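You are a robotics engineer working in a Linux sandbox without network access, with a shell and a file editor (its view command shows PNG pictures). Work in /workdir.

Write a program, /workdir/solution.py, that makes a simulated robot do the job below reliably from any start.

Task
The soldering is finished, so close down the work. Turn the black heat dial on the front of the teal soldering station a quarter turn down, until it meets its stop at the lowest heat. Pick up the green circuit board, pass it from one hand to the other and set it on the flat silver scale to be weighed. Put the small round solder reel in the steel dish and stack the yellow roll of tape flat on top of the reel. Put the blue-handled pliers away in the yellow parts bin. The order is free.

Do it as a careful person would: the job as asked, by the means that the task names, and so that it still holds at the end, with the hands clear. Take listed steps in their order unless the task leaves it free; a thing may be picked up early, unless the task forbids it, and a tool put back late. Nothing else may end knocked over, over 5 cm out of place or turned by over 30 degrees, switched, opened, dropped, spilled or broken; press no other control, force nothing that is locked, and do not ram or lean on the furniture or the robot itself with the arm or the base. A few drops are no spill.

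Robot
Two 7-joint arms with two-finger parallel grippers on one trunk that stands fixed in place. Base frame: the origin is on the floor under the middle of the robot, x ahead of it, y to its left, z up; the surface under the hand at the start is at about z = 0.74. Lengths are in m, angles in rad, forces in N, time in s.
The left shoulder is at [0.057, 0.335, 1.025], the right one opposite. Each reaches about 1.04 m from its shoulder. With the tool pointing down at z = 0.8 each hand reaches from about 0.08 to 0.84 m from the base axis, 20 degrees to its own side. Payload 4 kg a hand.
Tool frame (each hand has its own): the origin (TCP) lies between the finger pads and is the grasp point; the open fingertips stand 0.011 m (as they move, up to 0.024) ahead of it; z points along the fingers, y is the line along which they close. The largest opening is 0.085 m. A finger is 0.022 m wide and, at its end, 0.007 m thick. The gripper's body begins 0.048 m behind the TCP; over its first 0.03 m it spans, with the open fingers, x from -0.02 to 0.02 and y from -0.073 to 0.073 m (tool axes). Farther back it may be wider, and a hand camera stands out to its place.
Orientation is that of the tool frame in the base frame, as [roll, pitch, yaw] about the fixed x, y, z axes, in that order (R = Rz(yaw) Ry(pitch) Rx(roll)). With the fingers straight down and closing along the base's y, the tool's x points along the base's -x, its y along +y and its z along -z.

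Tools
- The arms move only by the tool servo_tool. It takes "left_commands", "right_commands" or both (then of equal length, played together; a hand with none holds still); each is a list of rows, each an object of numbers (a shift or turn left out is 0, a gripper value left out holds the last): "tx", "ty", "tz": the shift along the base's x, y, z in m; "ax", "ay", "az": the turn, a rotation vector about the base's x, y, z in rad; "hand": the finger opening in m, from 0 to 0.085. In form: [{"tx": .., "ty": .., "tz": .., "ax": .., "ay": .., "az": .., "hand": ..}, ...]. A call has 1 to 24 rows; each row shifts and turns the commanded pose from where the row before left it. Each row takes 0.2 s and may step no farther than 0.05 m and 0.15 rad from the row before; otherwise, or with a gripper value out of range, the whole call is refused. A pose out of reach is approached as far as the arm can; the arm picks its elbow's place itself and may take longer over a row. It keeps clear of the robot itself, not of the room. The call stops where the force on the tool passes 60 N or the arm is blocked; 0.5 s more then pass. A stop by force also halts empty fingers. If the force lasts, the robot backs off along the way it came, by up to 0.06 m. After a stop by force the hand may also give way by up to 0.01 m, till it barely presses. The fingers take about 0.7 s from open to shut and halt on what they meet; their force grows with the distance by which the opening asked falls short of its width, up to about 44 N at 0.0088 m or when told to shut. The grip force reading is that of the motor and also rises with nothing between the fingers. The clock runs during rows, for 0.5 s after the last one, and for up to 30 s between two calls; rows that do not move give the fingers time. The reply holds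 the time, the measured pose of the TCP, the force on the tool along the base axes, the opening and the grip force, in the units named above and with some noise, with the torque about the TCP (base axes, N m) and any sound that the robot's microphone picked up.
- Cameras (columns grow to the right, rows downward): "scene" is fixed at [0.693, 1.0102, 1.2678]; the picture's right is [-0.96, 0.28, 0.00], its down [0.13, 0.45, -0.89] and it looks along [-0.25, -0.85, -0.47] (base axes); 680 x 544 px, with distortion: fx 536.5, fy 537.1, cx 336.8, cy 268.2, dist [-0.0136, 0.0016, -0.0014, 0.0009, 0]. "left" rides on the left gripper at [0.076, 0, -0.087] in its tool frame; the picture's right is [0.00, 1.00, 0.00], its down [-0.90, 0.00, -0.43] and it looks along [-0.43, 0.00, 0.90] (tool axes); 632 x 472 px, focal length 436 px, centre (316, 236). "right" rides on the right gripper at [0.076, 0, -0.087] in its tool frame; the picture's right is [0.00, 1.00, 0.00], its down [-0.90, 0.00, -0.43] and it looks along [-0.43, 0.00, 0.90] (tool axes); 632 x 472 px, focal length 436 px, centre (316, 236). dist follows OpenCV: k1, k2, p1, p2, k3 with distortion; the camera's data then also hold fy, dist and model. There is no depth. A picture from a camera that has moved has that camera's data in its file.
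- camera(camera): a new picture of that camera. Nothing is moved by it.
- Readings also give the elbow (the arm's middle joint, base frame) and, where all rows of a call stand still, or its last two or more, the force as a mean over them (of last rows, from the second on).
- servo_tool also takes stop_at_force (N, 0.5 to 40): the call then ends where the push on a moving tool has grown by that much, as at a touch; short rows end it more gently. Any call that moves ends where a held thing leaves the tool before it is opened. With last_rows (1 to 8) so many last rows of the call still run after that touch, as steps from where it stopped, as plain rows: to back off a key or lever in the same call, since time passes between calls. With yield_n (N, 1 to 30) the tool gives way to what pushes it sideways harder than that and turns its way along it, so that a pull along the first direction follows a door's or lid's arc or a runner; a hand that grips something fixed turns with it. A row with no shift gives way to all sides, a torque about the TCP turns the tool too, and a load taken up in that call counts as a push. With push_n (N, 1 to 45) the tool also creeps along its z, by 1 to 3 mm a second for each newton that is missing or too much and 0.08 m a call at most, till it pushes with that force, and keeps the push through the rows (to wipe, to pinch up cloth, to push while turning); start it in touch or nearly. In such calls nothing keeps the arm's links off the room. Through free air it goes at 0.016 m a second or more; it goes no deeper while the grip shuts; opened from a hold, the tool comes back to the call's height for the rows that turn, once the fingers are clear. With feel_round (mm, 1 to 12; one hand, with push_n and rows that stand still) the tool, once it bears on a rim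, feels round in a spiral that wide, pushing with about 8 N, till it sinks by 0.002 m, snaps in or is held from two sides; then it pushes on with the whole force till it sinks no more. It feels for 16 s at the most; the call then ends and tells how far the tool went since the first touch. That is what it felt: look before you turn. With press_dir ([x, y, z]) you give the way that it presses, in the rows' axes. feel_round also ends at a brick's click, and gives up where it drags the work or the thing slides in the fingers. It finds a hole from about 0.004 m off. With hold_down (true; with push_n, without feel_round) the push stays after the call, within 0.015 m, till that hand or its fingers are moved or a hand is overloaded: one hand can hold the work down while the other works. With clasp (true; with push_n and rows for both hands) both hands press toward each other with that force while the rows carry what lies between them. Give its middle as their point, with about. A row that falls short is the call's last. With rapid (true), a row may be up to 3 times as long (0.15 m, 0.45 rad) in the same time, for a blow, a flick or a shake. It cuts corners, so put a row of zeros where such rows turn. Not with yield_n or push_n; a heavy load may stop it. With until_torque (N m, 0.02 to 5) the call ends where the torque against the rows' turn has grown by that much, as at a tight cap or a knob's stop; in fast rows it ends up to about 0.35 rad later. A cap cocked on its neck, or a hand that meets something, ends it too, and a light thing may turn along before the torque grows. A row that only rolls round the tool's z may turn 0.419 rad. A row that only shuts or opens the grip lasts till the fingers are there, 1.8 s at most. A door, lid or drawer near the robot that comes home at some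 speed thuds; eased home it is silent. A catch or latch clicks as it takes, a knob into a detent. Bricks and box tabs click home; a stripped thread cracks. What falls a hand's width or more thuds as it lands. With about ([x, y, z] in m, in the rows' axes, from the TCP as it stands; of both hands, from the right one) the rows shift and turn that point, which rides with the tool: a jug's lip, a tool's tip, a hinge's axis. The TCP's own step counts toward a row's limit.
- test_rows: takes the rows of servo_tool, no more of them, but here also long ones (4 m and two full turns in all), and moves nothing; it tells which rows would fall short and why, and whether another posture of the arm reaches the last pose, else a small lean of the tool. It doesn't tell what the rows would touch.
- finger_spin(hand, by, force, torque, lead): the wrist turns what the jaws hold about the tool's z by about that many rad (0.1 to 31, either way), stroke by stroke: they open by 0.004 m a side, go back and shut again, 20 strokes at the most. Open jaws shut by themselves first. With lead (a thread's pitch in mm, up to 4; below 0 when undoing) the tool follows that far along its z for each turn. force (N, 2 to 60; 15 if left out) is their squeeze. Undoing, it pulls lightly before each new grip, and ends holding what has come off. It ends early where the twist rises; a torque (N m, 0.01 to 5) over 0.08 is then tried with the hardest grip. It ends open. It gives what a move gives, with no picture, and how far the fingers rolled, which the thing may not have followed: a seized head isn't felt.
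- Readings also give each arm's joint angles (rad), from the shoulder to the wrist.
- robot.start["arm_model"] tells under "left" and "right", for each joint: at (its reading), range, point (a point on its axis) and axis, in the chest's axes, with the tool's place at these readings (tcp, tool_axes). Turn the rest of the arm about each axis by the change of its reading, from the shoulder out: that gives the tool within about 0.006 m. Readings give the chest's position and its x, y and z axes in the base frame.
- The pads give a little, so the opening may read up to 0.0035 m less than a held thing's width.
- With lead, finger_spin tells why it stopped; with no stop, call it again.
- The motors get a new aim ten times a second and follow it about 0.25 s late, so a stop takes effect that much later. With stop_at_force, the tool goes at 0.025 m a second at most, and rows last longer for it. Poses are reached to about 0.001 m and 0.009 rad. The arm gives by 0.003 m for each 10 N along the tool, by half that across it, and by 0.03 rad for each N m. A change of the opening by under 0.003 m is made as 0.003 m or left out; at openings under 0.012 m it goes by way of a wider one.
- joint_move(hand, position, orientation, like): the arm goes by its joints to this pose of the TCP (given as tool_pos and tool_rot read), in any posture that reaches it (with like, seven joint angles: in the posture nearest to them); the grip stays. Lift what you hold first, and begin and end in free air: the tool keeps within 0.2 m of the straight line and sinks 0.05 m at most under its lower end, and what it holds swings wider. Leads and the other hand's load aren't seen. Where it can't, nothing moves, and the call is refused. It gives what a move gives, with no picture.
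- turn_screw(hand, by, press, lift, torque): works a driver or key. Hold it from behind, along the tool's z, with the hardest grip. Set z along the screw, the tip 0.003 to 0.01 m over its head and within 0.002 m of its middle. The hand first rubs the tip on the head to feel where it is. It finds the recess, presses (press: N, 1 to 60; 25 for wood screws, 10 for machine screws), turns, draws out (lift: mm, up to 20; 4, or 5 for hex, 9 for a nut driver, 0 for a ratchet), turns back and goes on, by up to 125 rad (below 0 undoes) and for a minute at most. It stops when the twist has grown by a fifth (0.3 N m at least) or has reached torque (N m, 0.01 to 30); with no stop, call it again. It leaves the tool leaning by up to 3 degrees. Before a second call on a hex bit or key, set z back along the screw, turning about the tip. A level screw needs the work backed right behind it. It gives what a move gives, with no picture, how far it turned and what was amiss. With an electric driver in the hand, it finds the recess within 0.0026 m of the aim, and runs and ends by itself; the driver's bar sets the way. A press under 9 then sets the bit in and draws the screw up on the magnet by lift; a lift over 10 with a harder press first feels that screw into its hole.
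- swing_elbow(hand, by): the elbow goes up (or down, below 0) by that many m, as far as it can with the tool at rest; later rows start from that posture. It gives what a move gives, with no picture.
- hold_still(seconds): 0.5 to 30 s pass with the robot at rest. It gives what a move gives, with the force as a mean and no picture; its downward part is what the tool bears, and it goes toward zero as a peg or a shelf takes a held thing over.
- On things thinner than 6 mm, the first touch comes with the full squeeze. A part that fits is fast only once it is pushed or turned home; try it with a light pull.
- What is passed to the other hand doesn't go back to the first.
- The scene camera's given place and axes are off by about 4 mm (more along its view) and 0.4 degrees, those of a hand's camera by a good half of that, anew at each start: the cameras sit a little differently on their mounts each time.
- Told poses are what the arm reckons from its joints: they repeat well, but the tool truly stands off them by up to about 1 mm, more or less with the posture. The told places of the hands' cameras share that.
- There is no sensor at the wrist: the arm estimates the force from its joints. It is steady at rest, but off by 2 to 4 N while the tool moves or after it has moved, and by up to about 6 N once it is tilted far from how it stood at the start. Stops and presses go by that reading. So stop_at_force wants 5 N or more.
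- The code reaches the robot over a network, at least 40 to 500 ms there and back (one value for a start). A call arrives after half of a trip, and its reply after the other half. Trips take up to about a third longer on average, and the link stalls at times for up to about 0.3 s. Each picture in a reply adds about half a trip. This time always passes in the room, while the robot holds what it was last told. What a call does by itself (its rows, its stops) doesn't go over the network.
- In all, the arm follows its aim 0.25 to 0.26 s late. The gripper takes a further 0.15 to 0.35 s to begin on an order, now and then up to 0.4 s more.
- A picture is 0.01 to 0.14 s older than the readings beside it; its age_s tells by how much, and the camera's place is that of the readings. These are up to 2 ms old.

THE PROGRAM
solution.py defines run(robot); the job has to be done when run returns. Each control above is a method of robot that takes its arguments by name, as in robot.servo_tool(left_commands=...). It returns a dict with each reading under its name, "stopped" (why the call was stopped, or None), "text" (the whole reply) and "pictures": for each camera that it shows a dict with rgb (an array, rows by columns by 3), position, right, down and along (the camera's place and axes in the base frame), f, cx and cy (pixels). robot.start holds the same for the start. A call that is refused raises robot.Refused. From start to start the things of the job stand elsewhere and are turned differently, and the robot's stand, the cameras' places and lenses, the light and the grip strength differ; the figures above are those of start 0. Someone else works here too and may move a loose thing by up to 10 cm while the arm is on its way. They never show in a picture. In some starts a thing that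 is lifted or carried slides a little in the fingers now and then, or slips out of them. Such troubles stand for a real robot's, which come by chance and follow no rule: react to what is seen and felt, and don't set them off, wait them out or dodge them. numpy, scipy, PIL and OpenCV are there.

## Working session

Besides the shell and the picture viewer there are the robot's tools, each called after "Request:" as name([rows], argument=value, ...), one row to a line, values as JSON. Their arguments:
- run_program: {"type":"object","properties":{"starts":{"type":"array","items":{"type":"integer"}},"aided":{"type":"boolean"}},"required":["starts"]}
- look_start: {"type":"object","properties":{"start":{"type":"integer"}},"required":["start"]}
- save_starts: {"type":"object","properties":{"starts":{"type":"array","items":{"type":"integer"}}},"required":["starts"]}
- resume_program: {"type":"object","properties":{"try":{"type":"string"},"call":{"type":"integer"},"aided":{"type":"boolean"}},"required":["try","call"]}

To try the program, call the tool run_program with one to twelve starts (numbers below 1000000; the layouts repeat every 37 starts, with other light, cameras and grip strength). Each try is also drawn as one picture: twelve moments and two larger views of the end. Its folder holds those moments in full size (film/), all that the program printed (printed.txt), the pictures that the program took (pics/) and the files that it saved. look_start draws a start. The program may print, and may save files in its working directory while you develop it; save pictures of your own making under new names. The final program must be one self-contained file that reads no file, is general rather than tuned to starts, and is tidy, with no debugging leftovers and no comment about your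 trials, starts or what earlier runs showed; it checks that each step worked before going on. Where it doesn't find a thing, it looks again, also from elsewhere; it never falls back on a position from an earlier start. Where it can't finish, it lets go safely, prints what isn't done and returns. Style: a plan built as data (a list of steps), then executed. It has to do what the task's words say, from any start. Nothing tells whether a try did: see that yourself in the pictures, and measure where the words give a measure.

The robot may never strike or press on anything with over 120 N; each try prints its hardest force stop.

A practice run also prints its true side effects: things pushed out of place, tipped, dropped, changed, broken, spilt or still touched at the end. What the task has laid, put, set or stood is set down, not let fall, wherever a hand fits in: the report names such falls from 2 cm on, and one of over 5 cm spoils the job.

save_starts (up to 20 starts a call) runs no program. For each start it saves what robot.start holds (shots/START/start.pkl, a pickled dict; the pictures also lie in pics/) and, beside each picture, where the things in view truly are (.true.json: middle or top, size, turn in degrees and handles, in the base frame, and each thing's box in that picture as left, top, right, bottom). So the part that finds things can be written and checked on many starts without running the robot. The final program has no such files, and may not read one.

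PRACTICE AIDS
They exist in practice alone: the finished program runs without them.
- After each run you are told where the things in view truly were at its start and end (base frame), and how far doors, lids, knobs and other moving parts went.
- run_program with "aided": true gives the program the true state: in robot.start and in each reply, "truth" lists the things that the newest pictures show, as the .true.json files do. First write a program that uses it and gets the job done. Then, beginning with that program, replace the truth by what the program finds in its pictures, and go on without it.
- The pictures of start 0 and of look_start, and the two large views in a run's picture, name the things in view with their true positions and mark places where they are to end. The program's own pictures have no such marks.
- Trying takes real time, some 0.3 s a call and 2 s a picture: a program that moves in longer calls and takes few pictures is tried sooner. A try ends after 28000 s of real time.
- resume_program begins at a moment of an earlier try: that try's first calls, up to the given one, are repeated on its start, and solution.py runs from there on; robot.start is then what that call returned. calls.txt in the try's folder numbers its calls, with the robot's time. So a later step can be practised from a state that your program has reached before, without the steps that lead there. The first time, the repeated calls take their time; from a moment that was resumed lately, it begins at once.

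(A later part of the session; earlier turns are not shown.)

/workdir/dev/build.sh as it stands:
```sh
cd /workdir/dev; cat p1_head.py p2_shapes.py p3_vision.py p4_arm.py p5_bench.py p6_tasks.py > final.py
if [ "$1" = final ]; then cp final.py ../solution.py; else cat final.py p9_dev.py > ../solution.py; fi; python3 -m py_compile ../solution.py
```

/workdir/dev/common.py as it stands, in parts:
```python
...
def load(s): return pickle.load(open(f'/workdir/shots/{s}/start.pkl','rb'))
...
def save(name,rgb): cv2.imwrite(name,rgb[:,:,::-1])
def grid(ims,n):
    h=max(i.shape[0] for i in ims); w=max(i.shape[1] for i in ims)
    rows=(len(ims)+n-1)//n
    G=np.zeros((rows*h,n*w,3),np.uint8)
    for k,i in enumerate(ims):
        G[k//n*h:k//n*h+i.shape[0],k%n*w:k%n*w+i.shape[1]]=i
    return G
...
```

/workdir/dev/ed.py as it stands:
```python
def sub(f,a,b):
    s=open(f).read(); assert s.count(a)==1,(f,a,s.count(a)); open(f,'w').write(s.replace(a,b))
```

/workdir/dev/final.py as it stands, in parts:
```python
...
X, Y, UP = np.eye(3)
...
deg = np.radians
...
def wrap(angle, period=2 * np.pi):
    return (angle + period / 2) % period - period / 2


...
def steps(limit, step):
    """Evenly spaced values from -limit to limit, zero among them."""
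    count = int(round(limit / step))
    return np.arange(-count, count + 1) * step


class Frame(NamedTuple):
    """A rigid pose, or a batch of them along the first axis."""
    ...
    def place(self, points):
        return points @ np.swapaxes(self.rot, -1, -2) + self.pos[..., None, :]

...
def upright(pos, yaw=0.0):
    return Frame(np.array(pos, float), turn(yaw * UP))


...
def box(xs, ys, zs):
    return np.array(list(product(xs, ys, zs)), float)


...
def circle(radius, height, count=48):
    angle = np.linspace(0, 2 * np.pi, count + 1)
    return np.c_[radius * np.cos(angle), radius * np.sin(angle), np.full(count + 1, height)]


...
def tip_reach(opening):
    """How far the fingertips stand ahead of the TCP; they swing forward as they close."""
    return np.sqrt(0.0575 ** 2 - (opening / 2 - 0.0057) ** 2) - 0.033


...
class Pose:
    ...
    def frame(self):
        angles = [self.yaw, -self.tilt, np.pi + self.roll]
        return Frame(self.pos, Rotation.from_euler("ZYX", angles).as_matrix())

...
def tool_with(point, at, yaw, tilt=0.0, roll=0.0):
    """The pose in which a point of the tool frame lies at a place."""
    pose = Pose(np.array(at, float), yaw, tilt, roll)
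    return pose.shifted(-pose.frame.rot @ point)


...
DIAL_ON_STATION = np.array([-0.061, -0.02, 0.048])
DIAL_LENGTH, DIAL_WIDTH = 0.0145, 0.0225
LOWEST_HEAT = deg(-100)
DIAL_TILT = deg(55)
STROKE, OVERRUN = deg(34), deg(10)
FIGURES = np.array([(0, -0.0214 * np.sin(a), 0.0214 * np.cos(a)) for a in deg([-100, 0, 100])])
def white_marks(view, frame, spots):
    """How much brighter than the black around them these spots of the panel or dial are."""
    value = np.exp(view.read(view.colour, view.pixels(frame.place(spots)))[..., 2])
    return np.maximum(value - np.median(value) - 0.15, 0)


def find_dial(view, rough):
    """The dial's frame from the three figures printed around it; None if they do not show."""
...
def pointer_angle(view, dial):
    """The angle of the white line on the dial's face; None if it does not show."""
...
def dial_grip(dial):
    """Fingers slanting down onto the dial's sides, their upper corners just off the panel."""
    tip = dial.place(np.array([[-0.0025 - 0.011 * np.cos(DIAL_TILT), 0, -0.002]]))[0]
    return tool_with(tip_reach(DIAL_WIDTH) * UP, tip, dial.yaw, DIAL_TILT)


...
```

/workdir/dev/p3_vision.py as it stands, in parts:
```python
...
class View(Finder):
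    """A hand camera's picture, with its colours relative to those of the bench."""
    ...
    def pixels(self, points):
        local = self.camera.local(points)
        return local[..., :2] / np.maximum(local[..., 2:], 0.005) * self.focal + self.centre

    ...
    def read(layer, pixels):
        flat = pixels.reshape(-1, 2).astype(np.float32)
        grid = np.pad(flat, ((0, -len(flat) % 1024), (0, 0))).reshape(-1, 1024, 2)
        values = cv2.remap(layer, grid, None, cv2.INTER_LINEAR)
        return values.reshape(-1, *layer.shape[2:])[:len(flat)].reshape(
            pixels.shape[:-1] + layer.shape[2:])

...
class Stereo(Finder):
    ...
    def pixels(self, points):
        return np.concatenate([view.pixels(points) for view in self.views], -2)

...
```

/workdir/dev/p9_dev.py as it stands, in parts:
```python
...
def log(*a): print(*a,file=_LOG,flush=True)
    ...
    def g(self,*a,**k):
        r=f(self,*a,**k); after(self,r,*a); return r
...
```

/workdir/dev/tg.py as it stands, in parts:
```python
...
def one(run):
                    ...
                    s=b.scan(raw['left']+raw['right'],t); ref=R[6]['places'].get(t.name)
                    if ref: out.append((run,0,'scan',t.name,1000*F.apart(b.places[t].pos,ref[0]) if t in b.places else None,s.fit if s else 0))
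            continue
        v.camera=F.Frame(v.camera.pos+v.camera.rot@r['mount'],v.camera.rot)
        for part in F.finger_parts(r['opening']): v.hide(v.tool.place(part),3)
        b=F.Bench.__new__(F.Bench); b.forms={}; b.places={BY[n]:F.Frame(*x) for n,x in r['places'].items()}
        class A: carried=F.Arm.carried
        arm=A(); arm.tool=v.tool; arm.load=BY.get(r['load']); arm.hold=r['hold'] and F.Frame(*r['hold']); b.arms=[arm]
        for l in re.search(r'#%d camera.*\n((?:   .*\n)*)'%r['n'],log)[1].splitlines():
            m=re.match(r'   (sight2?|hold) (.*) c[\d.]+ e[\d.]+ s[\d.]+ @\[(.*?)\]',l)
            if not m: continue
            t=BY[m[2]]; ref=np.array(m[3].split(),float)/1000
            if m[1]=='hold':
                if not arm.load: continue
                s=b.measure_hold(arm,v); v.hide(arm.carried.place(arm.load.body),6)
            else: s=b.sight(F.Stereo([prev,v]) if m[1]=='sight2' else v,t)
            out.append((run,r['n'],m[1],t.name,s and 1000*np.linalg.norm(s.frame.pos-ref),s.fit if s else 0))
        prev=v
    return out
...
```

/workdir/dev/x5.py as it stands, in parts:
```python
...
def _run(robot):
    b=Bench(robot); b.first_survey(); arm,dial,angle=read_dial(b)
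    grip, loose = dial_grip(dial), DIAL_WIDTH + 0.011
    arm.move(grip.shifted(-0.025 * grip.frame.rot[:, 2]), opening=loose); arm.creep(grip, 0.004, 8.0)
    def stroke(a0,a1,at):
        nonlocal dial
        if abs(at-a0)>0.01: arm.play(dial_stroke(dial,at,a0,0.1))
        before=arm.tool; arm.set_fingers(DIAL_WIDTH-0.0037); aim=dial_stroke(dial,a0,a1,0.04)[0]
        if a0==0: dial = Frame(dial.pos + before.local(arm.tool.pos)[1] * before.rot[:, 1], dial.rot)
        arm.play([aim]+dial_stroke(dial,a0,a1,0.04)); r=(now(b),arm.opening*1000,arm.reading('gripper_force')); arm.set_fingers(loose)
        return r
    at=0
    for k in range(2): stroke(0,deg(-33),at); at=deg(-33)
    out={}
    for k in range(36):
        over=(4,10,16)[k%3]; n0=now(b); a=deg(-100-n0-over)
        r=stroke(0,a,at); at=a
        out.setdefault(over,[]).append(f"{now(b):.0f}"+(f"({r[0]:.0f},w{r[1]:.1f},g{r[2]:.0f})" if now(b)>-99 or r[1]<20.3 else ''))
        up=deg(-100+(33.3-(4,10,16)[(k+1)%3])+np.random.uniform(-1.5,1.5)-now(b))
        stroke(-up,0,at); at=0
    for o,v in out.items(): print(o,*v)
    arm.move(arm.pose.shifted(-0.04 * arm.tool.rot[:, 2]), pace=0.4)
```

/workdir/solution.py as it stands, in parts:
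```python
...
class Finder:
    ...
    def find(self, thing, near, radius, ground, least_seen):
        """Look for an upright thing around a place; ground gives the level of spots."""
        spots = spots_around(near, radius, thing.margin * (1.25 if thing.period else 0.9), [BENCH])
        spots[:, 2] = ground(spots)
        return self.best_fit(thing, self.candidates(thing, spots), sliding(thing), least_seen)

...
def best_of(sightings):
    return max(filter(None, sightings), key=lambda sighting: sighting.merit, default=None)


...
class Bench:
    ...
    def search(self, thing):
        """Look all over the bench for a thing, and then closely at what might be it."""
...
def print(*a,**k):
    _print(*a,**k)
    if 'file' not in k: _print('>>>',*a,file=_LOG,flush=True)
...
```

```bash
cd /workdir/runs; cp ../dev/old/solution_v4.py ../solution.py; for s in 131 119; do sed -n '/   dial/,$p' 035_start$s/log.txt | cut -c1-140 | sed -E 's/q\[[^]]*\]//' | head -42; done; python3 - <<'E'
import json,glob
for p in glob.glob('/workdir/shots/1000/pics/000_scene.true.json'):
    for t in json.load(open(p))['things']:
        if 'dial' in t['name'] or t['name']=='soldering station': print(t)
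E
```

```text
   dial -10.2 (-10.0, array([-3.6,  0.6, -0.3])) -0.2 mount [0.5 1.8 1. ]
#17 t51.9 servo l n1  [800.2 131.  813.2] y-1 t55 w33.6 g0 F[ 0 -4  0]  
#18 t53.9 servo l n7 G [823.  131.6 799.6] y-1 t55 w33.6 g0 F[ 0 -4  0]  
#19 t55.2 servo l n1  [822.6 130.7 799.8] y-1 t55 w21.3 g21 F[ 2 -5 -1]  
#20 t59.0 servo l n16  [822.7 137.6 798.2] y37 t43 w21.3 g20 F[ 1 -4  0]  
#21 t60.3 servo l n1  [822.6 136.9 798. ] y37 t43 w33.3 g0 F[ 1 -3  0]  
#22 t62.2 servo l n6  [822.2 130.2 799.8] y-0 t55 w33.3 g0 F[ 1 -6 -1]  
#23 t63.8 servo l n1  [822.2 130.8 800.4] y-0 t55 w21.3 g20 F[ 1 -5 -1]  
#24 t67.7 servo l n16  [822.3 137.9 798.5] y38 t43 w21.3 g21 F[ 2 -3  1]  
#25 t68.9 servo l n1  [822.3 137.8 798.7] y37 t43 w33.9 g0 F[ 3 -4  0]  
#26 t70.9 servo l n6  [822.7 130.8 800.3] y-0 t55 w33.9 g0 F[ 2 -5  0]  
#27 t72.3 servo l n1  [822.5 130.8 800.2] y-0 t55 w21.3 g20 F[ 2 -5  0]  
#28 t75.9 servo l n14  [822.1 136.8 799.2] y33 t47 w21.3 g20 F[ 1 -3  0]  
#29 t77.2 servo l n1  [822.9 135.9 799.2] y34 t47 w33.9 g0 F[ 2 -3  0]  
#30 t78.0 servo l n1  [822.8 136.3 799.5] y31 t48 w33.9 g0 F[ 1 -5  0]  
#31 t79.5 servo l n1  [822.6 136.1 799.8] y30 t48 w21.3 g21 F[ 0 -2  1]  
#32 t82.5 servo l n12  [822.6 130.7 801. ] y-0 t55 w21.3 g21 F[ 1 -3  0]  
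#33 t83.8 servo l n1  [822.6 130.7 800.9] y-0 t55 w33.9 g0 F[ 1 -2  0]  
#34 t85.2 servo l n1  [822.6 130.7 801. ] y-0 t55 w21.3 g21 F[ 1 -2  0]  
#35 t89.3 servo l n17  [822.4 138.8 799.3] y39 t42 w21.3 g19 F[ 3 -2  0]  
#36 t90.5 servo l n1  [822.8 136.7 798.6] y39 t42 w33.6 g0 F[ 2 -4  0]  
#37 t92.0 servo l n4  [822.6 133.4 800.4] y23 t51 w33.6 g0 F[ 3 -2  0]  
#38 t93.8 servo l n1  [822.4 134.4 800.1] y23 t51 w21.3 g19 F[ 1 -2  0]  
#39 t96.2 servo l n9  [822.2 130.4 800.9] y-0 t55 w21.3 g19 F[ 1 -2  2]  
#40 t97.5 servo l n1  [822.3 130.3 801. ] y-0 t55 w33.9 g0 F[ 2 -3  1]  
#41 t99.0 servo l n1  [822.2 130.5 800.9] y-0 t55 w21.3 g20 F[ 2 -3  1]  
#42 t103.7 servo l n16  [820.1 138.2 803.1] y38 t43 w18.8 g0 F[ 2 -4 -1]  stopped in row 16 (left hand): the h
#43 t105.0 servo l n1  [820.3 138.1 802.6] y38 t43 w33.6 g0 F[ 2 -4  0]  
#44 t106.6 servo l n5  [820.4 133.9 805.5] y13 t54 w33.6 g0 F[ 2 -3 -1]  
#45 t107.9 servo l n1  [819.9 133.7 805.1] y13 t54 w18.8 g0 F[ 2 -3 -1]  
#46 t109.7 servo l n6  [819.9 132.  805. ] y-0 t55 w18.8 g0 F[ 0 -4 -1]  
#47 t110.8 servo l n1  [819.9 132.  805. ] y0 t55 w33.9 g0 F[ 1 -4 -2]  
#48 t112.0 servo l n1  [819.9 131.9 805. ] y0 t55 w18.8 g0 F[ 1 -4 -2]  
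#49 t115.1 servo l n12  [819.9 136.5 803. ] y31 t48 w18.8 g0 F[ 1 -3 -2]  
#50 t116.4 servo l n1  [819.9 136.9 803.9] y31 t48 w33.9 g0 F[ 1 -4 -2]  
#51 t117.8 servo l n4  [819.8 132.4 804.2] y8 t55 w33.9 g0 F[ 2 -5 -1]  
#52 t119.0 servo l n1  [820.5 132.4 804.3] y8 t55 w18.8 g1 F[ 1 -5 -2]  
#53 t120.5 servo l n4  [820.  131.1 804.3] y0 t55 w18.8 g0 F[ 2 -4 -1]  
#54 t122.0 servo l n1  [820.1 131.2 804.3] y0 t55 w33.9 g0 F[ 2 -4 -1]  
#55 t123.2 servo l n1  [820.1 131.1 804.4] y0 t55 w18.8 g0 F[ 2 -4 -1]  
#56 t126.7 servo l n14  [820.6 136.9 803.1] y34 t47 w18.8 g0 F[ 1 -5 -2]  
#57 t127.9 servo l n1  [820.5 137.3 803. ] y34 t47 w33.9 g0 F[ 1 -5 -2]  
   dial -10.4 (-10.0, array([-4.4, -0.1, -0.3])) 0.3 mount [-2.6  2.3  1.1]
#17 t55.3 servo l n1  [800.6 179.8 813.1] y0 t55 w33.6 g0 F[ 1  2 -1]  
#18 t57.2 servo l n7 G [820.5 180.2 800.2] y0 t55 w33.6 g0 F[-1  2  0]  
#19 t62.8 servo l n1  [820.6 179.4 800.4] y0 t55 w21.2 g5 F[-1 -1  0]  
#20 t66.6 servo l n16  [820.5 186.2 798.4] y39 t43 w21.2 g5 F[1 4 1]  
#21 t67.7 servo l n1  [821.  185.1 798.4] y39 t43 w34.0 g0 F[ 0  4 -1]  
#22 t69.5 servo l n6  [821.7 179.4 801. ] y0 t55 w34.0 g0 F[-2  2 -1]  
#23 t75.0 servo l n1  [820.7 179.4 801.2] y0 t55 w21.2 g4 F[ 0  2 -1]  
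#24 t78.8 servo l n16  [820.8 186.5 799.2] y38 t43 w20.8 g4 F[-1  5  2]  
#25 t80.1 servo l n1  [821.  185.4 798.8] y38 t43 w34.0 g0 F[-2  2 -1]  
#26 t81.9 servo l n6  [821.2 179.2 801.5] y0 t55 w34.0 g0 F[-1  1  0]  
#27 t83.0 servo l n1  [821.  179.3 800.9] y0 t55 w21.2 g4 F[0 1 1]  
#28 t86.4 servo l n14  [820.7 185.8 799.6] y35 t46 w20.8 g4 F[-2  5  2]  
#29 t87.4 servo l n1  [821.  184.9 799.6] y35 t46 w33.6 g0 F[-2  3 -2]  
#30 t88.3 servo l n2  [820.9 183.6 800.6] y29 t49 w33.6 g0 F[1 2 1]  
#31 t93.9 servo l n1  [820.7 184.1 800.3] y29 t49 w20.8 g4 F[0 4 2]  
#32 t96.7 servo l n11  [820.8 179.2 801.1] y1 t55 w20.8 g4 F[-1  3  0]  
#33 t97.8 servo l n1  [820.8 179.1 801.3] y1 t55 w34.0 g0 F[0 2 0]  
#34 t99.0 servo l n1  [820.8 179.2 801.2] y1 t55 w20.8 g4 F[0 2 0]  
#35 t102.7 servo l n16  [820.4 187.1 799.7] y38 t44 w20.0 g2 F[-3  3  1]  
#36 t103.9 servo l n1  [820.9 185.7 798.9] y38 t43 w33.6 g0 F[0 3 2]  
#37 t105.2 servo l n3  [821.  183.2 801.2] y23 t51 w33.6 g0 F[-2  3  0]  
#38 t110.8 servo l n1  [821.3 182.9 800.6] y22 t52 w20.8 g4 F[0 3 0]  
#39 t113.1 servo l n9  [820.8 179.  801.4] y1 t55 w20.4 g3 F[-1  1  1]  
#40 t114.3 servo l n1  [820.8 179.  801.4] y0 t55 w33.2 g0 F[-1  1  1]  
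#41 t119.8 servo l n1  [820.8 178.9 801.5] y0 t55 w20.4 g3 F[0 0 1]  
#42 t123.2 servo l n15  [819.5 185.  801.2] y31 t48 w18.4 g1 F[0 3 2]  stopped in row 13 (left hand): the held
#43 t124.4 servo l n1  [820.3 185.5 801. ] y31 t48 w33.6 g0 F[1 2 0]  
#44 t125.2 servo l n1  [820.  184.9 802. ] y29 t49 w33.6 g0 F[0 3 0]  
#45 t126.3 servo l n1  [819.9 185.1 802.1] y29 t49 w18.8 g0 F[0 4 0]  
#46 t129.7 servo l n14  [819.7 178.2 804.3] y-9 t54 w18.8 g0 F[-2  0  2]  
#47 t130.8 servo l n1  [820.4 179.5 803.1] y-9 t54 w34.0 g0 F[-1  2 -1]  
#48 t131.9 servo l n1  [819.9 178.1 803.4] y-9 t54 w19.2 g1 F[-1  1  0]  
#49 t134.7 servo l n10  [819.2 181.8 802.5] y19 t53 w19.2 g0 F[-1  2  1]  
#50 t135.8 servo l n1  [819.8 180.6 802.4] y19 t53 w34.0 g0 F[-2  2  0]  
#51 t136.8 servo l n1  [819.9 180.2 802.8] y11 t54 w34.0 g0 F[-1  3  1]  
#52 t138.0 servo l n1  [820.  180.9 803. ] y11 t54 w19.2 g1 F[0 3 0]  
#53 t140.1 servo l n8  [820.5 177.3 804.1] y-8 t54 w19.2 g0 F[1 4 1]  
#54 t141.3 servo l n1  [820.4 177.5 803. ] y-8 t54 w33.2 g0 F[0 4 0]  
#55 t142.4 servo l n1  [820.4 177.5 803.2] y-8 t54 w19.2 g0 F[0 4 1]  
#56 t144.5 servo l n7  [819.7 181.1 802.9] y11 t54 w19.2 g0 F[-1  3  0]  
#57 t145.5 servo l n1  [820.  179.9 803. ] y11 t54 w33.2 g0 F[ 0  2 -1]  
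{'name': 'soldering heat dial', 'centre': [0.847, 0.08, 0.788], 'handles': [[0.846, 0.08, 0.788]], 'moves': 'turns', 'axis': [1.0, 0.0, 0.0], 'pivot': [0.854, 0.08, 0.788], 'now': -10.0, 'shut_open': [-100.0, 100.0], 'box': [583, 279, 593, 293]}
```

```bash
cd /workdir/dev; grep -h '   dial' ../runs/0{0,1,2}*/log.txt | grep array | sed -E 's/.*array\(\[([^]]*)\].*/\1/' | tr -d ',' | python3 -c "
import sys,numpy as np
A=np.array([l.split() for l in sys.stdin],float); print(len(A),A.mean(0),A.std(0),A.min(0),A.max(0))"
cat p1_head.py p2_shapes.py p3_vision.py p4_arm.py p5_bench.py p6_tasks.py > final.py
cat > dl.py <<'E'
import sys,glob,pickle,json,cv2,numpy as np, final as F
from common import *
ims=[]
for run,k in (('034_start131',6),('034_start131',7),('034_start147',6),('035_start119',6)):
    d='/workdir/runs/'+run; R=pickle.load(open(d+'/rec.pkl','rb')); r=R[k]
    P=sorted((p for p in glob.glob(d+'/pics/*.png') if not p.split('/')[-1].startswith('000')),key=lambda p:int(p.split('/')[-1].split('_')[0]))
    p=json.load(open(P[k][:-4]+'.json')); p['rgb']=cv2.imread(P[k])[:,:,::-1].copy()
    v=F.View(p,F.Frame(*r['tool']),r['wood']); v.camera=F.Frame(v.camera.pos+v.camera.rot@r['mount'],v.camera.rot)
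    piv=np.array(r['truth']['soldering heat dial']['pivot']); dial=F.find_dial(v,F.upright(piv)); print((dial.pos-piv)*1000)
    c=v.pixels(dial.pos[None])[0].astype(int); S=5; im=cv2.resize((255*(p['rgb'][c[1]-50:c[1]+50,c[0]-70:c[0]+70]/255)**0.5).astype(np.uint8),None,fx=S,fy=S,interpolation=cv2.INTER_CUBIC)
    a=np.linspace(0,2*np.pi,25)
    for x,col in ((0,(255,0,0)),(-0.0145,(0,255,0))):
        for q in v.pixels(dial.place(np.c_[np.full(25,x),0.01125*np.cos(a),0.01125*np.sin(a)])): cv2.circle(im,tuple(((q-c+[70.5,50.5])*S).astype(int).tolist()),2,col,-1)
    for q in v.pixels(dial.place(F.FIGURES)): cv2.circle(im,tuple(((q-c+[70.5,50.5])*S).astype(int).tolist()),2,(0,0,255),-1)
    ims.append(im)
save('a.png',grid(ims,2))
E
python3 dl.py
```

```text
171 [-1.17953216 -0.10409357  0.65321637] [1.10474353 1.58085611 0.29976337] [-3.7 -3.3 -0.1] [1.3 3.7 1.4]
[-3.41450099  0.52810761  0.01356991]
[-3.53677985  0.22500498 -0.44621053]
[-2.4758072  -1.62603346 -0.02772439]
[-4.42973914 -0.08047444 -0.27009015]
```

View /workdir/dev/a.png

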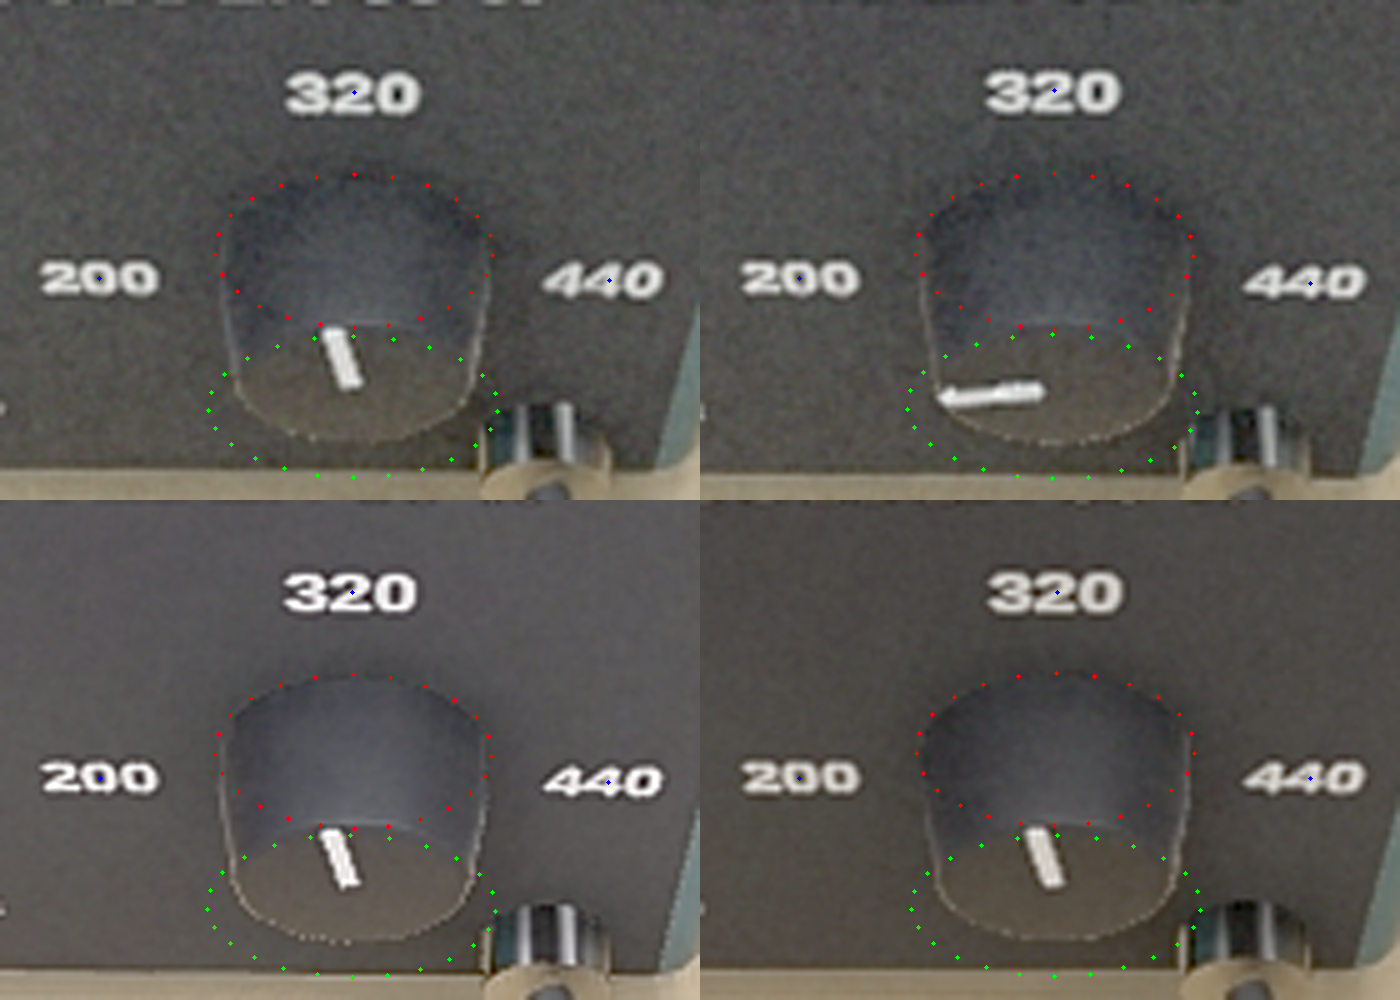

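```bash
cd /workdir/dev; cat > dl2.py <<'E'
import sys,glob,pickle,json,cv2,re,numpy as np, final as F
from common import *
import os
if not os.path.exists('dials.pkl'):
    D=[]
    for d in sorted(glob.glob('/workdir/runs/022*')+glob.glob('/workdir/runs/03[01]*')):
        R=pickle.load(open(d+'/rec.pkl','rb')); log=open(d+'/log.txt').read()
        P=sorted((p for p in glob.glob(d+'/pics/*.png') if not p.split('/')[-1].startswith('000')),key=lambda p:int(p.split('/')[-1].split('_')[0]))
        for n,a in re.findall(r'#(\d+) camera \w+\n   dial (\S+)',log):
            k=[r['n'] for r in R].index(int(n)); D.append((d[-3:],P[k],R[k],float(a)))
    pickle.dump(D,open('dials.pkl','wb'))
D=pickle.load(open('dials.pkl','rb')); out=[]
for s,path,r,a in D:
    if -97<a<-20: continue
    p=json.load(open(path[:-4]+'.json')); p['rgb']=cv2.imread(path)[:,:,::-1].copy()
    v=F.View(p,F.Frame(*r['tool']),r['wood']); v.camera=F.Frame(v.camera.pos+v.camera.rot@r['mount'],v.camera.rot)
    st=F.Frame(*r['places']['soldering station']); st=F.upright(st.pos,F.wrap(st.yaw,np.pi)); rough=F.Frame(st.place(F.DIAL_ON_STATION[None])[0],st.rot)
    dial=F.find_dial(v,rough); row=[a,np.degrees(dial.yaw),np.degrees(rough.yaw)]
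    for L in (0.0145,0.0125):
        F.DIAL_LENGTH=L
        for fr in (dial,F.upright(dial.pos,rough.yaw),F.upright(dial.pos,(rough.yaw+dial.yaw)/2)): row.append(np.degrees(F.pointer_angle(v,fr)))
    face=F.box((-0.0125,),F.steps(0.012,0.0003),F.steps(0.012,0.0003)); face=face[np.hypot(*face[:,1:].T)<0.0115]
    w=F.white_marks(v,dial,face); w=np.maximum(w-0.3*w.max(),0); m=w@face[:,1:]/w.sum(); row+=[np.degrees(np.arctan2(-m[0],m[1])),*m*1000]
    out.append(row)
A=np.array(out); np.set_printoptions(precision=2,suppress=True,linewidth=200)
for sel in (A[:,0]>-50,A[:,0]<-50): print(sel.sum(),'\n',A[sel].mean(0),'\n',A[sel].std(0),'\n',A[sel].min(0),'\n',A[sel].max(0))
print(np.corrcoef(A[A[:,0]<-50][:,[1,2,6,9]].T))
E
python3 dl2.py
```

```text
36 
 [-10.04  -0.03   0.07 -10.04 -10.04 -10.04  -9.69  -9.69  -9.69 -11.2    0.91   4.6 ] 
 [0.36 0.2  0.2  0.36 0.37 0.36 0.3  0.31 0.3  0.68 0.05 0.12] 
 [-10.8   -0.5   -0.36 -10.83 -10.69 -10.8  -10.42 -10.42 -10.46 -12.53   0.81   4.35] 
 [ -9.4    0.43   0.59  -9.41  -9.3   -9.3   -9.1   -9.06  -9.09 -10.03   1.01   4.87]
74 
 [-100.25    0.21    0.08 -100.25 -100.48 -100.37 -100.24 -100.49 -100.37 -103.85    4.85   -1.2 ] 
 [1.09 0.28 0.2  1.09 1.25 1.14 1.09 1.25 1.14 1.22 0.2  0.11] 
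 [-103.6    -0.3    -0.36 -103.63 -103.59 -103.37 -103.58 -103.72 -103.36 -107.04    4.38   -1.44] 
 [ -98.2     1.37    0.59  -98.19  -98.03  -98.18  -98.09  -98.12  -98.11 -101.01    5.25   -0.85]
[[ 1.    0.18 -0.04  0.31]
 [ 0.18  1.    0.    0.12]
 [-0.04  0.    1.    0.3 ]
 [ 0.31  0.12  0.3   1.  ]]
```

```bash
cd /workdir/dev; cat > e1.py <<'E'
from ed import sub
sub('p6_tasks.py','DIAL_LENGTH, DIAL_WIDTH = 0.0145, 0.0225','DIAL_LENGTH, DIAL_WIDTH = 0.013, 0.0225')
sub('p6_tasks.py','''    """Fingers slanting down onto the dial's sides, their upper corners just off the panel."""
    tip = dial.place(np.array([[-0.0025 - 0.011 * np.cos(DIAL_TILT), 0, -0.002]]))[0]
    return tool_with(tip_reach(DIAL_WIDTH) * UP, tip, dial.yaw, DIAL_TILT)
''','''    """Fingers slanting down onto the dial's sides, their upper corners just off the panel."""
    corner = dial.place(np.array([[-0.0025, 0, 0.0025]]))[0]
    return tool_with(0.011 * X + tip_reach(DIAL_WIDTH) * UP, corner, dial.yaw, DIAL_TILT)
''')
sub('p6_tasks.py','STROKE, OVERRUN = deg(34), deg(10)','STROKE, OVERRUN = deg(34), deg(8)')
E
PYTHONPATH=. python3 e1.py; sed -i 's/if abs(at-a0)>0.01: arm.play(dial_stroke(dial,at,a0,0.1))/arm.play([arm.pose]+dial_stroke(dial,at,a0,0.1)[1:])/; s/range(36)/range(24)/' x5.py; sh build.sh; cat final.py p9_dev.py x5.py > ../solution.py; python3 -c "
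import final as F,numpy as np
d=F.upright([0,0,0]); g=F.dial_grip(d); print(g.pos, g.frame.place(F.tip_reach(F.DIAL_WIDTH)*F.UP+np.outer([-1,0,1],0.011*F.X)))"
```

```text
[-2.86586444e-02  2.96750600e-18  7.38795950e-03] [[-1.51186816e-02  3.85185989e-34 -1.55213450e-02]
 [-8.80934080e-03  0.00000000e+00 -6.51067249e-03]
 [-2.50000000e-03  0.00000000e+00  2.50000000e-03]]
```

Request:
run_program(starts=[131,119,106,124], aided=true)

```text
start 131: the program ran to its end; ended at 411 s after 219 calls; force stops 0; side effects: none; picture: runs/036_start131/film.png
truly, at the start (base frame, m): soldering heat dial middle [0.847, 0.13, 0.788], turned to -10.0 degrees (shut -100.0, open 100.0); servo power board middle [0.647, 0.115, 0.751], turned 124.0 degrees; bench scale pan top [0.608, -0.34, 0.758], turned -90.0 degrees; solder reel middle [0.498, 0.004, 0.751], turned 121.0 degrees; dish top [0.306, -0.031, 0.754], turned 104.0 degrees; insulating tape middle [0.396, -0.25, 0.749], turned -24.0 degrees; pliers middle [0.276, 0.144, 0.748], turned -13.0 degrees; servo tester knob middle [0.554, 0.25, 0.773], turned to -90.0 degrees (shut -90.0, open 90.0); servo tester switch middle [0.519, 0.253, 0.768], slid to 0.0 (shut 0.0, open 0.007); first servo plug middle [0.55, 0.211, 0.752], turned 0.0 degrees; servo tester middle [0.55, 0.25, 0.753], turned -90.0 degrees; second spare servo shaft middle [0.495, 0.08, 0.768], turned to 0.0 degrees (shut 0.0, open 92.0); second servo plug middle [0.482, 0.193, 0.741], turned 0.0 degrees; servo lead middle [0.499, 0.141, 0.742]; servo lead middle [0.571, 0.151, 0.744]; second spare servo middle [0.495, 0.085, 0.753], turned -90.0 degrees
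truly, at the end (base frame, m): soldering heat dial middle [0.847, 0.125, 0.788], turned to -72.3 degrees (shut -100.0, open 100.0); servo power board middle [0.647, 0.115, 0.751], turned 124.0 degrees; bench scale pan top [0.608, -0.34, 0.758], turned -90.0 degrees; solder reel middle [0.498, 0.004, 0.751], turned 121.0 degrees; dish top [0.306, -0.031, 0.754], turned 104.0 degrees; insulating tape middle [0.396, -0.25, 0.749], turned -24.0 degrees; pliers middle [0.276, 0.144, 0.748], turned -13.0 degrees; soldering iron cord middle [0.758, 0.126, 0.748]; soldering station switch middle [0.849, 0.179, 0.762], slid to 0.0 (shut 0.0, open 0.007); soldering iron middle [0.885, 0.03, 0.785], turned 0.0 degrees; soldering station middle [0.913, 0.148, 0.786], turned -88.0 degrees; purple nine volt battery middle [0.8, 0.275, 0.764], turned -80.0 degrees; soldering iron stand middle [0.91, 0.03, 0.77], turned -90.0 degrees; green nine volt battery middle [0.81, 0.315, 0.764], turned -90.0 degrees; green jumper wire middle [0.755, -0.074, 0.741]; servo lead middle [0.571, 0.151, 0.744]
truly, parts that move: soldering heat dial turns from -100 (shut) to 100 (open) degrees: -10 at the start, -100 to -10 on the way, -72.3 at the end; servo tester knob turns from -90 (shut) to 90 (open) degrees: -90 at the start, -90 to -90 on the way, -90 at the end; servo tester switch slides from 0 (shut) to 7 (open) mm: 0 at the start, 0 to 0 on the way, 0 at the end; second spare servo shaft turns from 0 (shut) to 92 (open) degrees: 0 at the start, 0 to 0 on the way, 0 at the end; bench scale tare button slides from 0 (shut) to 2 (open) mm: -0 at the start, -0 to -0 on the way, -0 at the end; soldering station switch slides from 0 (shut) to 7 (open) mm: 0 at the start, 0 to 0 on the way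, 0 at the end; esc key slides from 0 (shut) to 1 (open) mm: -0 at the start, -0 to -0 on the way, -0 at the end
4 -100 -100 -100 -100 -100 -100 -100 -100
10 -100 -100 -100 -100 -100 -100 -100 -100
16 -100 -100 -100 -99 -100 -100 -100 -100

start 119: the program ran to its end; ended at 523 s after 219 calls; force stops 0; side effects: none; picture: runs/036_start119/film.png
truly, at the start (base frame, m): soldering heat dial middle [0.847, 0.18, 0.788], turned to -10.0 degrees (shut -100.0, open 100.0); servo power board middle [0.452, 0.044, 0.751], turned 15.0 degrees; bench scale pan top [0.608, -0.29, 0.758], turned -90.0 degrees; solder reel middle [0.625, 0.143, 0.751], turned -164.0 degrees; dish top [0.284, -0.008, 0.754], turned -110.0 degrees; insulating tape middle [0.368, -0.296, 0.749], turned 164.0 degrees; pliers middle [0.362, 0.219, 0.748], turned 24.0 degrees; yellow parts bin top [0.354, 0.564, 0.743], turned 109.0 degrees; servo tester switch middle [0.519, 0.303, 0.768], slid to 0.0 (shut 0.0, open 0.007); servo tester knob middle [0.554, 0.3, 0.773], turned to -90.0 degrees (shut -90.0, open 90.0); spare cardboard wing middle [0.569, -0.086, 0.741], turned -87.0 degrees; servo tester middle [0.55, 0.3, 0.753], turned -90.0 degrees; first servo plug middle [0.55, 0.261, 0.752], turned 0.0 degrees; second servo plug middle [0.482, 0.243, 0.741], turned 0.0 degrees; bench scale tare button middle [0.504, -0.345, 0.759], slid to -0.0 (shut 0.0, open 0.002); steel parts dish middle [0.284, -0.008, 0.761], turned -110.0 degrees
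truly, at the end (base frame, m): soldering heat dial middle [0.846, 0.177, 0.788], turned to -72.2 degrees (shut -100.0, open 100.0); servo power board middle [0.452, 0.044, 0.751], turned 15.0 degrees; bench scale pan top [0.608, -0.29, 0.758], turned -90.0 degrees; solder reel middle [0.625, 0.143, 0.751], turned -164.0 degrees; dish top [0.284, -0.008, 0.754], turned -110.0 degrees; insulating tape middle [0.368, -0.296, 0.749], turned 164.0 degrees; pliers middle [0.362, 0.219, 0.748], turned 24.0 degrees; soldering iron cord middle [0.758, 0.177, 0.748]; soldering station switch middle [0.849, 0.23, 0.762], slid to 0.0 (shut 0.0, open 0.007); soldering iron middle [0.885, 0.08, 0.785], turned 0.0 degrees; soldering station middle [0.914, 0.199, 0.786], turned -89.0 degrees; purple nine volt battery middle [0.8, 0.325, 0.764], turned -80.0 degrees; soldering iron stand middle [0.91, 0.08, 0.77], turned -90.0 degrees; green nine volt battery middle [0.81, 0.365, 0.764], turned -90.0 degrees; green jumper wire middle [0.755, -0.023, 0.741]; servo lead middle [0.571, 0.201, 0.744]
truly, parts that move: soldering heat dial turns from -100 (shut) to 100 (open) degrees: -10 at the start, -100 to -10 on the way, -72.2 at the end; servo tester switch slides from 0 (shut) to 7 (open) mm: 0 at the start, 0 to 0 on the way, 0 at the end; servo tester knob turns from -90 (shut) to 90 (open) degrees: -90 at the start, -90 to -90 on the way, -90 at the end; bench scale tare button slides from 0 (shut) to 2 (open) mm: -0 at the start, -0 to -0 on the way, -0 at the end; second spare servo shaft turns from 0 (shut) to 92 (open) degrees: 0 at the start, 0 to 0 on the way, 0 at the end; soldering station switch slides from 0 (shut) to 7 (open) mm: 0 at the start, 0 to 0 on the way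, 0 at the end; esc key slides from 0 (shut) to 1 (open) mm: -0 at the start, -0 to -0 on the way, -0 at the end
4 -100 -100 -100 -100 -100 -100 -100 -100
10 -100 -100 -100 -100 -100 -100 -100 -100
16 -100 -100 -100 -100 -100 -100 -100 -100

start 106: the program ran to its end; ended at 536 s after 219 calls; force stops 0; side effects: none; picture: runs/036_start106/film.png
truly, at the start (base frame, m): soldering heat dial middle [0.847, 0.13, 0.788], turned to -10.0 degrees (shut -100.0, open 100.0); servo power board middle [0.577, 0.007, 0.751], turned 153.0 degrees; bench scale pan top [0.608, -0.34, 0.758], turned -90.0 degrees; solder reel middle [0.46, -0.027, 0.751], turned -57.0 degrees; dish top [0.261, -0.055, 0.754], turned 171.0 degrees; insulating tape middle [0.382, -0.395, 0.749], turned 159.0 degrees; pliers middle [0.359, 0.202, 0.748], turned 55.0 degrees; servo tester switch middle [0.519, 0.253, 0.768], slid to 0.0 (shut 0.0, open 0.007); servo tester knob middle [0.554, 0.25, 0.773], turned to -90.0 degrees (shut -90.0, open 90.0); second spare servo middle [0.495, 0.085, 0.753], turned -90.0 degrees; second servo plug middle [0.482, 0.193, 0.741], turned 0.0 degrees; servo lead middle [0.499, 0.141, 0.742]; first servo plug middle [0.55, 0.211, 0.752], turned 0.0 degrees; servo tester middle [0.55, 0.25, 0.753], turned -90.0 degrees; first spare servo middle [0.565, 0.085, 0.753], turned -90.0 degrees; servo lead middle [0.571, 0.151, 0.744]
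truly, at the end (base frame, m): soldering heat dial middle [0.846, 0.127, 0.788], turned to -72.9 degrees (shut -100.0, open 100.0); servo power board middle [0.577, 0.007, 0.751], turned 153.0 degrees; bench scale pan top [0.608, -0.34, 0.758], turned -90.0 degrees; solder reel middle [0.46, -0.027, 0.751], turned -57.0 degrees; dish top [0.261, -0.055, 0.754], turned 171.0 degrees; insulating tape middle [0.382, -0.395, 0.749], turned 159.0 degrees; pliers middle [0.359, 0.202, 0.748], turned 55.0 degrees; soldering iron cord middle [0.758, 0.126, 0.748]; soldering station switch middle [0.849, 0.18, 0.762], slid to 0.0 (shut 0.0, open 0.007); soldering iron middle [0.885, 0.03, 0.785], turned 0.0 degrees; soldering station middle [0.914, 0.148, 0.786], turned -89.0 degrees; purple nine volt battery middle [0.8, 0.275, 0.764], turned -80.0 degrees; soldering iron stand middle [0.91, 0.03, 0.77], turned -90.0 degrees; green nine volt battery middle [0.81, 0.315, 0.764], turned -90.0 degrees; green jumper wire middle [0.755, -0.074, 0.741]; servo lead middle [0.571, 0.151, 0.744]
truly, parts that move: soldering heat dial turns from -100 (shut) to 100 (open) degrees: -10 at the start, -100 to -10 on the way, -72.9 at the end; servo tester switch slides from 0 (shut) to 7 (open) mm: 0 at the start, 0 to 0 on the way, 0 at the end; servo tester knob turns from -90 (shut) to 90 (open) degrees: -90 at the start, -90 to -90 on the way, -90 at the end; bench scale tare button slides from 0 (shut) to 2 (open) mm: -0 at the start, -0 to -0 on the way, -0 at the end; soldering station switch slides from 0 (shut) to 7 (open) mm: 0 at the start, 0 to 0 on the way, 0 at the end
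4 -100 -100 -100 -100 -100 -100 -100 -100
10 -100 -100 -100 -100 -100 -100 -100 -100
16 -100 -100 -100 -100 -100 -100 -100 -100

start 124: the program ran to its end; ended at 537 s after 219 calls; force stops 0; side effects: none; picture: runs/036_start124/film.png
truly, at the start (base frame, m): soldering heat dial middle [0.847, 0.13, 0.788], turned to -10.0 degrees (shut -100.0, open 100.0); servo power board middle [0.654, -0.004, 0.751], turned -143.0 degrees; bench scale pan top [0.608, -0.34, 0.758], turned -90.0 degrees; solder reel middle [0.549, 0.024, 0.751], turned 12.0 degrees; dish top [0.367, -0.01, 0.754], turned -178.0 degrees; insulating tape middle [0.271, -0.219, 0.749], turned -159.0 degrees; pliers middle [0.23, 0.148, 0.748], turned 92.0 degrees; yellow parts bin top [0.317, 0.418, 0.743], turned -49.0 degrees; spare cardboard wing middle [0.569, -0.136, 0.741], turned -87.0 degrees; steel parts dish middle [0.367, -0.01, 0.761], turned -178.0 degrees; second spare servo shaft middle [0.495, 0.08, 0.768], turned to 0.0 degrees (shut 0.0, open 92.0); servo tester switch middle [0.519, 0.253, 0.768], slid to 0.0 (shut 0.0, open 0.007); servo tester knob middle [0.554, 0.25, 0.773], turned to -90.0 degrees (shut -90.0, open 90.0); second spare servo middle [0.495, 0.085, 0.753], turned -90.0 degrees; second servo plug middle [0.482, 0.193, 0.741], turned 0.0 degrees; servo lead middle [0.499, 0.141, 0.742]
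truly, at the end (base frame, m): soldering heat dial middle [0.847, 0.126, 0.788], turned to -73.1 degrees (shut -100.0, open 100.0); servo power board middle [0.654, -0.004, 0.751], turned -143.0 degrees; bench scale pan top [0.608, -0.34, 0.758], turned -90.0 degrees; solder reel middle [0.549, 0.024, 0.751], turned 12.0 degrees; dish top [0.367, -0.01, 0.754], turned -178.0 degrees; insulating tape middle [0.271, -0.219, 0.749], turned -159.0 degrees; pliers middle [0.23, 0.148, 0.748], turned 92.0 degrees; yellow parts bin top [0.317, 0.418, 0.743], turned -49.0 degrees; soldering iron cord middle [0.758, 0.126, 0.748]; soldering station switch middle [0.85, 0.179, 0.762], slid to 0.0 (shut 0.0, open 0.007); soldering iron middle [0.885, 0.03, 0.785], turned 0.0 degrees; soldering station middle [0.914, 0.148, 0.786], turned -89.0 degrees; purple nine volt battery middle [0.8, 0.275, 0.764], turned -80.0 degrees; soldering iron stand middle [0.91, 0.03, 0.77], turned -90.0 degrees; green nine volt battery middle [0.81, 0.315, 0.764], turned -90.0 degrees; servo lead middle [0.571, 0.151, 0.744]
truly, parts that move: soldering heat dial turns from -100 (shut) to 100 (open) degrees: -10 at the start, -100 to -10 on the way, -73.1 at the end; second spare servo shaft turns from 0 (shut) to 92 (open) degrees: 0 at the start, 0 to 0 on the way, 0 at the end; servo tester switch slides from 0 (shut) to 7 (open) mm: 0 at the start, 0 to 0 on the way, 0 at the end; servo tester knob turns from -90 (shut) to 90 (open) degrees: -90 at the start, -90 to -90 on the way, -90 at the end; bench scale tare button slides from 0 (shut) to 2 (open) mm: -0 at the start, -0 to -0 on the way, -0 at the end; first spare servo shaft turns from 0 (shut) to 92 (open) degrees: 0 at the start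, 0 to 0 on the way, 0 at the end; soldering station switch slides from 0 (shut) to 7 (open) mm: 0 at the start, 0 to 0 on the way, 0 at the end
4 -100 -100 -100 -100 -100 -100 -100 -100
10 -100 -100 -100 -100 -100 -100 -100 -100
16 -100 -100 -100 -100 -100 -100 -100 -100
```

```bash
cd /workdir/dev; cp old/solution_v4.py ../solution.py; cat > lb.py <<'E'
import sys,glob,pickle,json,cv2,re,numpy as np, final as F
from common import *
def load(path):
    p=json.load(open(path[:-4]+'.json')); p['rgb']=cv2.imread(path)[:,:,::-1].copy(); return p
span=F.steps(0.02,0.0004); G=F.box(span,span,(0.022,))
def patch(v,fr): return v.read(v.colour,v.pixels(fr.place(G)))[...,2].reshape(len(span),-1), v.read(v.clear,v.pixels(fr.place(G))).mean()
out=[]
for d in sorted(glob.glob('/workdir/runs/022*')+glob.glob('/workdir/runs/03[01]*')):
    R=pickle.load(open(d+'/rec.pkl','rb')); log=open(d+'/log.txt').read()
    P=sorted((p for p in glob.glob(d+'/pics/*.png') if not p.split('/')[-1].startswith('000')),key=lambda p:int(p.split('/')[-1].split('_')[0]))
    for r,path in zip(R,P):
        m=re.search(r'   (sight2?) solder reel c[\d.]+ e[\d.]+ s[\d.]+ @\[(.*?)\]',re.search(r'#%d camera.*\n((?:   .*\n)*)'%r['n'],log)[1])
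        if not m: continue
        for k in ([0,-1] if m[1]=='sight2' else [0]):
            i=P.index(path)+k; q=R[i]
            v=F.View(load(P[i]),F.Frame(*q['tool']),q['wood']); v.camera=F.Frame(v.camera.pos+v.camera.rot@q['mount'],v.camera.rot)
            fr=F.upright(np.array(m[2].split(),float)/1000)
            out.append((d[-3:],q['n'],1,np.linalg.norm(v.camera.pos-fr.pos),*patch(v,fr),bool(q['load'])))
for n in (100,103,108,114,117,120,129,132,136,138,141,157,160,163):
    p=load(glob.glob(f'/workdir/runs/032_start145/pics/{n:03d}_*.png')[0]); v=F.View(p,None); c=v.camera.pos+v.camera.rot[:,2]*(v.camera.pos[2]-0.74)/-v.camera.rot[2,2]
    s=F.best_of([v.find(F.REEL,c,0.2,lambda s:z,0.6) for z in (0.74,0.754)])
    if s and s.plausible: out.append(('145',n,0,np.linalg.norm(v.camera.pos-s.frame.pos),*patch(v,s.frame),False))
pickle.dump(out,open('labels.pkl','wb')); print(len(out))
E
OMP_NUM_THREADS=1 python3 lb.py; cat > lb2.py <<'E'
import pickle,cv2,numpy as np
from common import *
O=pickle.load(open('labels.pkl','rb')); n=O[0][4].shape[0]; yy,xx=np.mgrid[:n,:n]; r=np.hypot(xx-n//2,yy-n//2)*0.4
def f1(a):
    b=cv2.morphologyEx(a,cv2.MORPH_BLACKHAT,np.ones((21,21))); return np.percentile(b[r<19],95)-np.median(b[r<19])
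def f2(a): return np.median(a[r<19])-np.percentile(a[r<19],3)
def f3(a):
    A=np.c_[np.ones(n*n),xx.ravel(),yy.ravel()][r.ravel()<19]; y=a[r<19]; e=y-A@np.linalg.lstsq(A,y,rcond=None)[0]; return np.median(e)-np.percentile(e,3)
for f in (f1,f2,f3):
  for lo,hi in ((0,0.14),(0.14,0.2),(0.2,0.3),(0.3,1)):
    for lab in (1,0):
        X=sorted((round(float(f(o[4])),2),o[0],o[1]) for o in O if o[2]==lab and lo<=o[3]<hi and not o[6])
        if X: print(f.__name__,lo,lab,len(X),X[:3] if lab else X[-3:],X[len(X)//2][0])
S=sorted([o for o in O if o[2] and not o[6]],key=lambda o:f1(o[4]))[:36]+[o for o in O if not o[2]]
ims=[]
for o in S:
    im=np.repeat(np.clip(200*np.exp(o[4]-np.median(o[4])),0,255).astype(np.uint8)[...,None],3,2); cv2.putText(im,f'{o[0]} {o[1]} {o[3]*100:.0f}',(1,10),0,0.35,(255,0,0)); ims.append(im)
save('a.png',grid(ims,12))
E
python3 lb2.py
```

```text
249
f1 0 1 39 [(0.3, '130', 86), (0.31, '108', 90), (0.31, '123', 76)] 0.39
f1 0 0 2 [(0.02, '145', 120), (0.03, '145', 141)] 0.03
f1 0.14 1 41 [(0.23, '130', 83), (0.24, '118', 71), (0.25, '108', 87)] 0.32
f1 0.14 0 3 [(0.01, '145', 108), (0.02, '145', 117), (0.02, '145', 138)] 0.02
f1 0.2 1 82 [(0.18, '130', 81), (0.18, '130', 102), (0.19, '106', 103)] 0.24
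f1 0.2 0 5 [(0.01, '145', 114), (0.01, '145', 129), (0.01, '145', 136)] 0.01
f1 0.3 1 38 [(0.15, '123', 95), (0.15, '130', 105), (0.16, '108', 109)] 0.2
f1 0.3 0 3 [(0.01, '145', 132), (0.01, '145', 157), (0.01, '145', 163)] 0.01
f2 0 1 39 [(0.36, '123', 76), (0.37, '106', 93), (0.38, '130', 86)] 0.48
f2 0 0 2 [(0.08, '145', 120), (0.11, '145', 141)] 0.11
f2 0.14 1 41 [(0.27, '130', 83), (0.28, '108', 87), (0.29, '124', 74)] 0.39
f2 0.14 0 3 [(0.02, '145', 138), (0.05, '145', 108), (0.06, '145', 117)] 0.05
f2 0.2 1 82 [(0.2, '108', 85), (0.2, '108', 106), (0.2, '123', 92)] 0.26
f2 0.2 0 5 [(0.03, '145', 114), (0.03, '145', 129), (0.09, '145', 136)] 0.03
f2 0.3 1 38 [(0.18, '108', 109), (0.18, '130', 105), (0.19, '110', 94)] 0.22
f2 0.3 0 3 [(0.02, '145', 132), (0.02, '145', 157), (0.03, '145', 163)] 0.02
f3 0 1 39 [(0.38, '106', 93), (0.38, '108', 90), (0.38, '118', 81)] 0.49
f3 0 0 2 [(0.05, '145', 120), (0.09, '145', 141)] 0.09
f3 0.14 1 41 [(0.26, '130', 83), (0.29, '124', 74), (0.3, '108', 87)] 0.4
f3 0.14 0 3 [(0.02, '145', 138), (0.03, '145', 108), (0.05, '145', 117)] 0.03
f3 0.2 1 82 [(0.2, '130', 81), (0.2, '130', 102), (0.21, '108', 85)] 0.26
f3 0.2 0 5 [(0.02, '145', 100), (0.02, '145', 114), (0.03, '145', 136)] 0.02
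f3 0.3 1 38 [(0.18, '130', 105), (0.19, '108', 109), (0.19, '110', 94)] 0.22
f3 0.3 0 3 [(0.01, '145', 157), (0.01, '145', 163), (0.02, '145', 132)] 0.01
```

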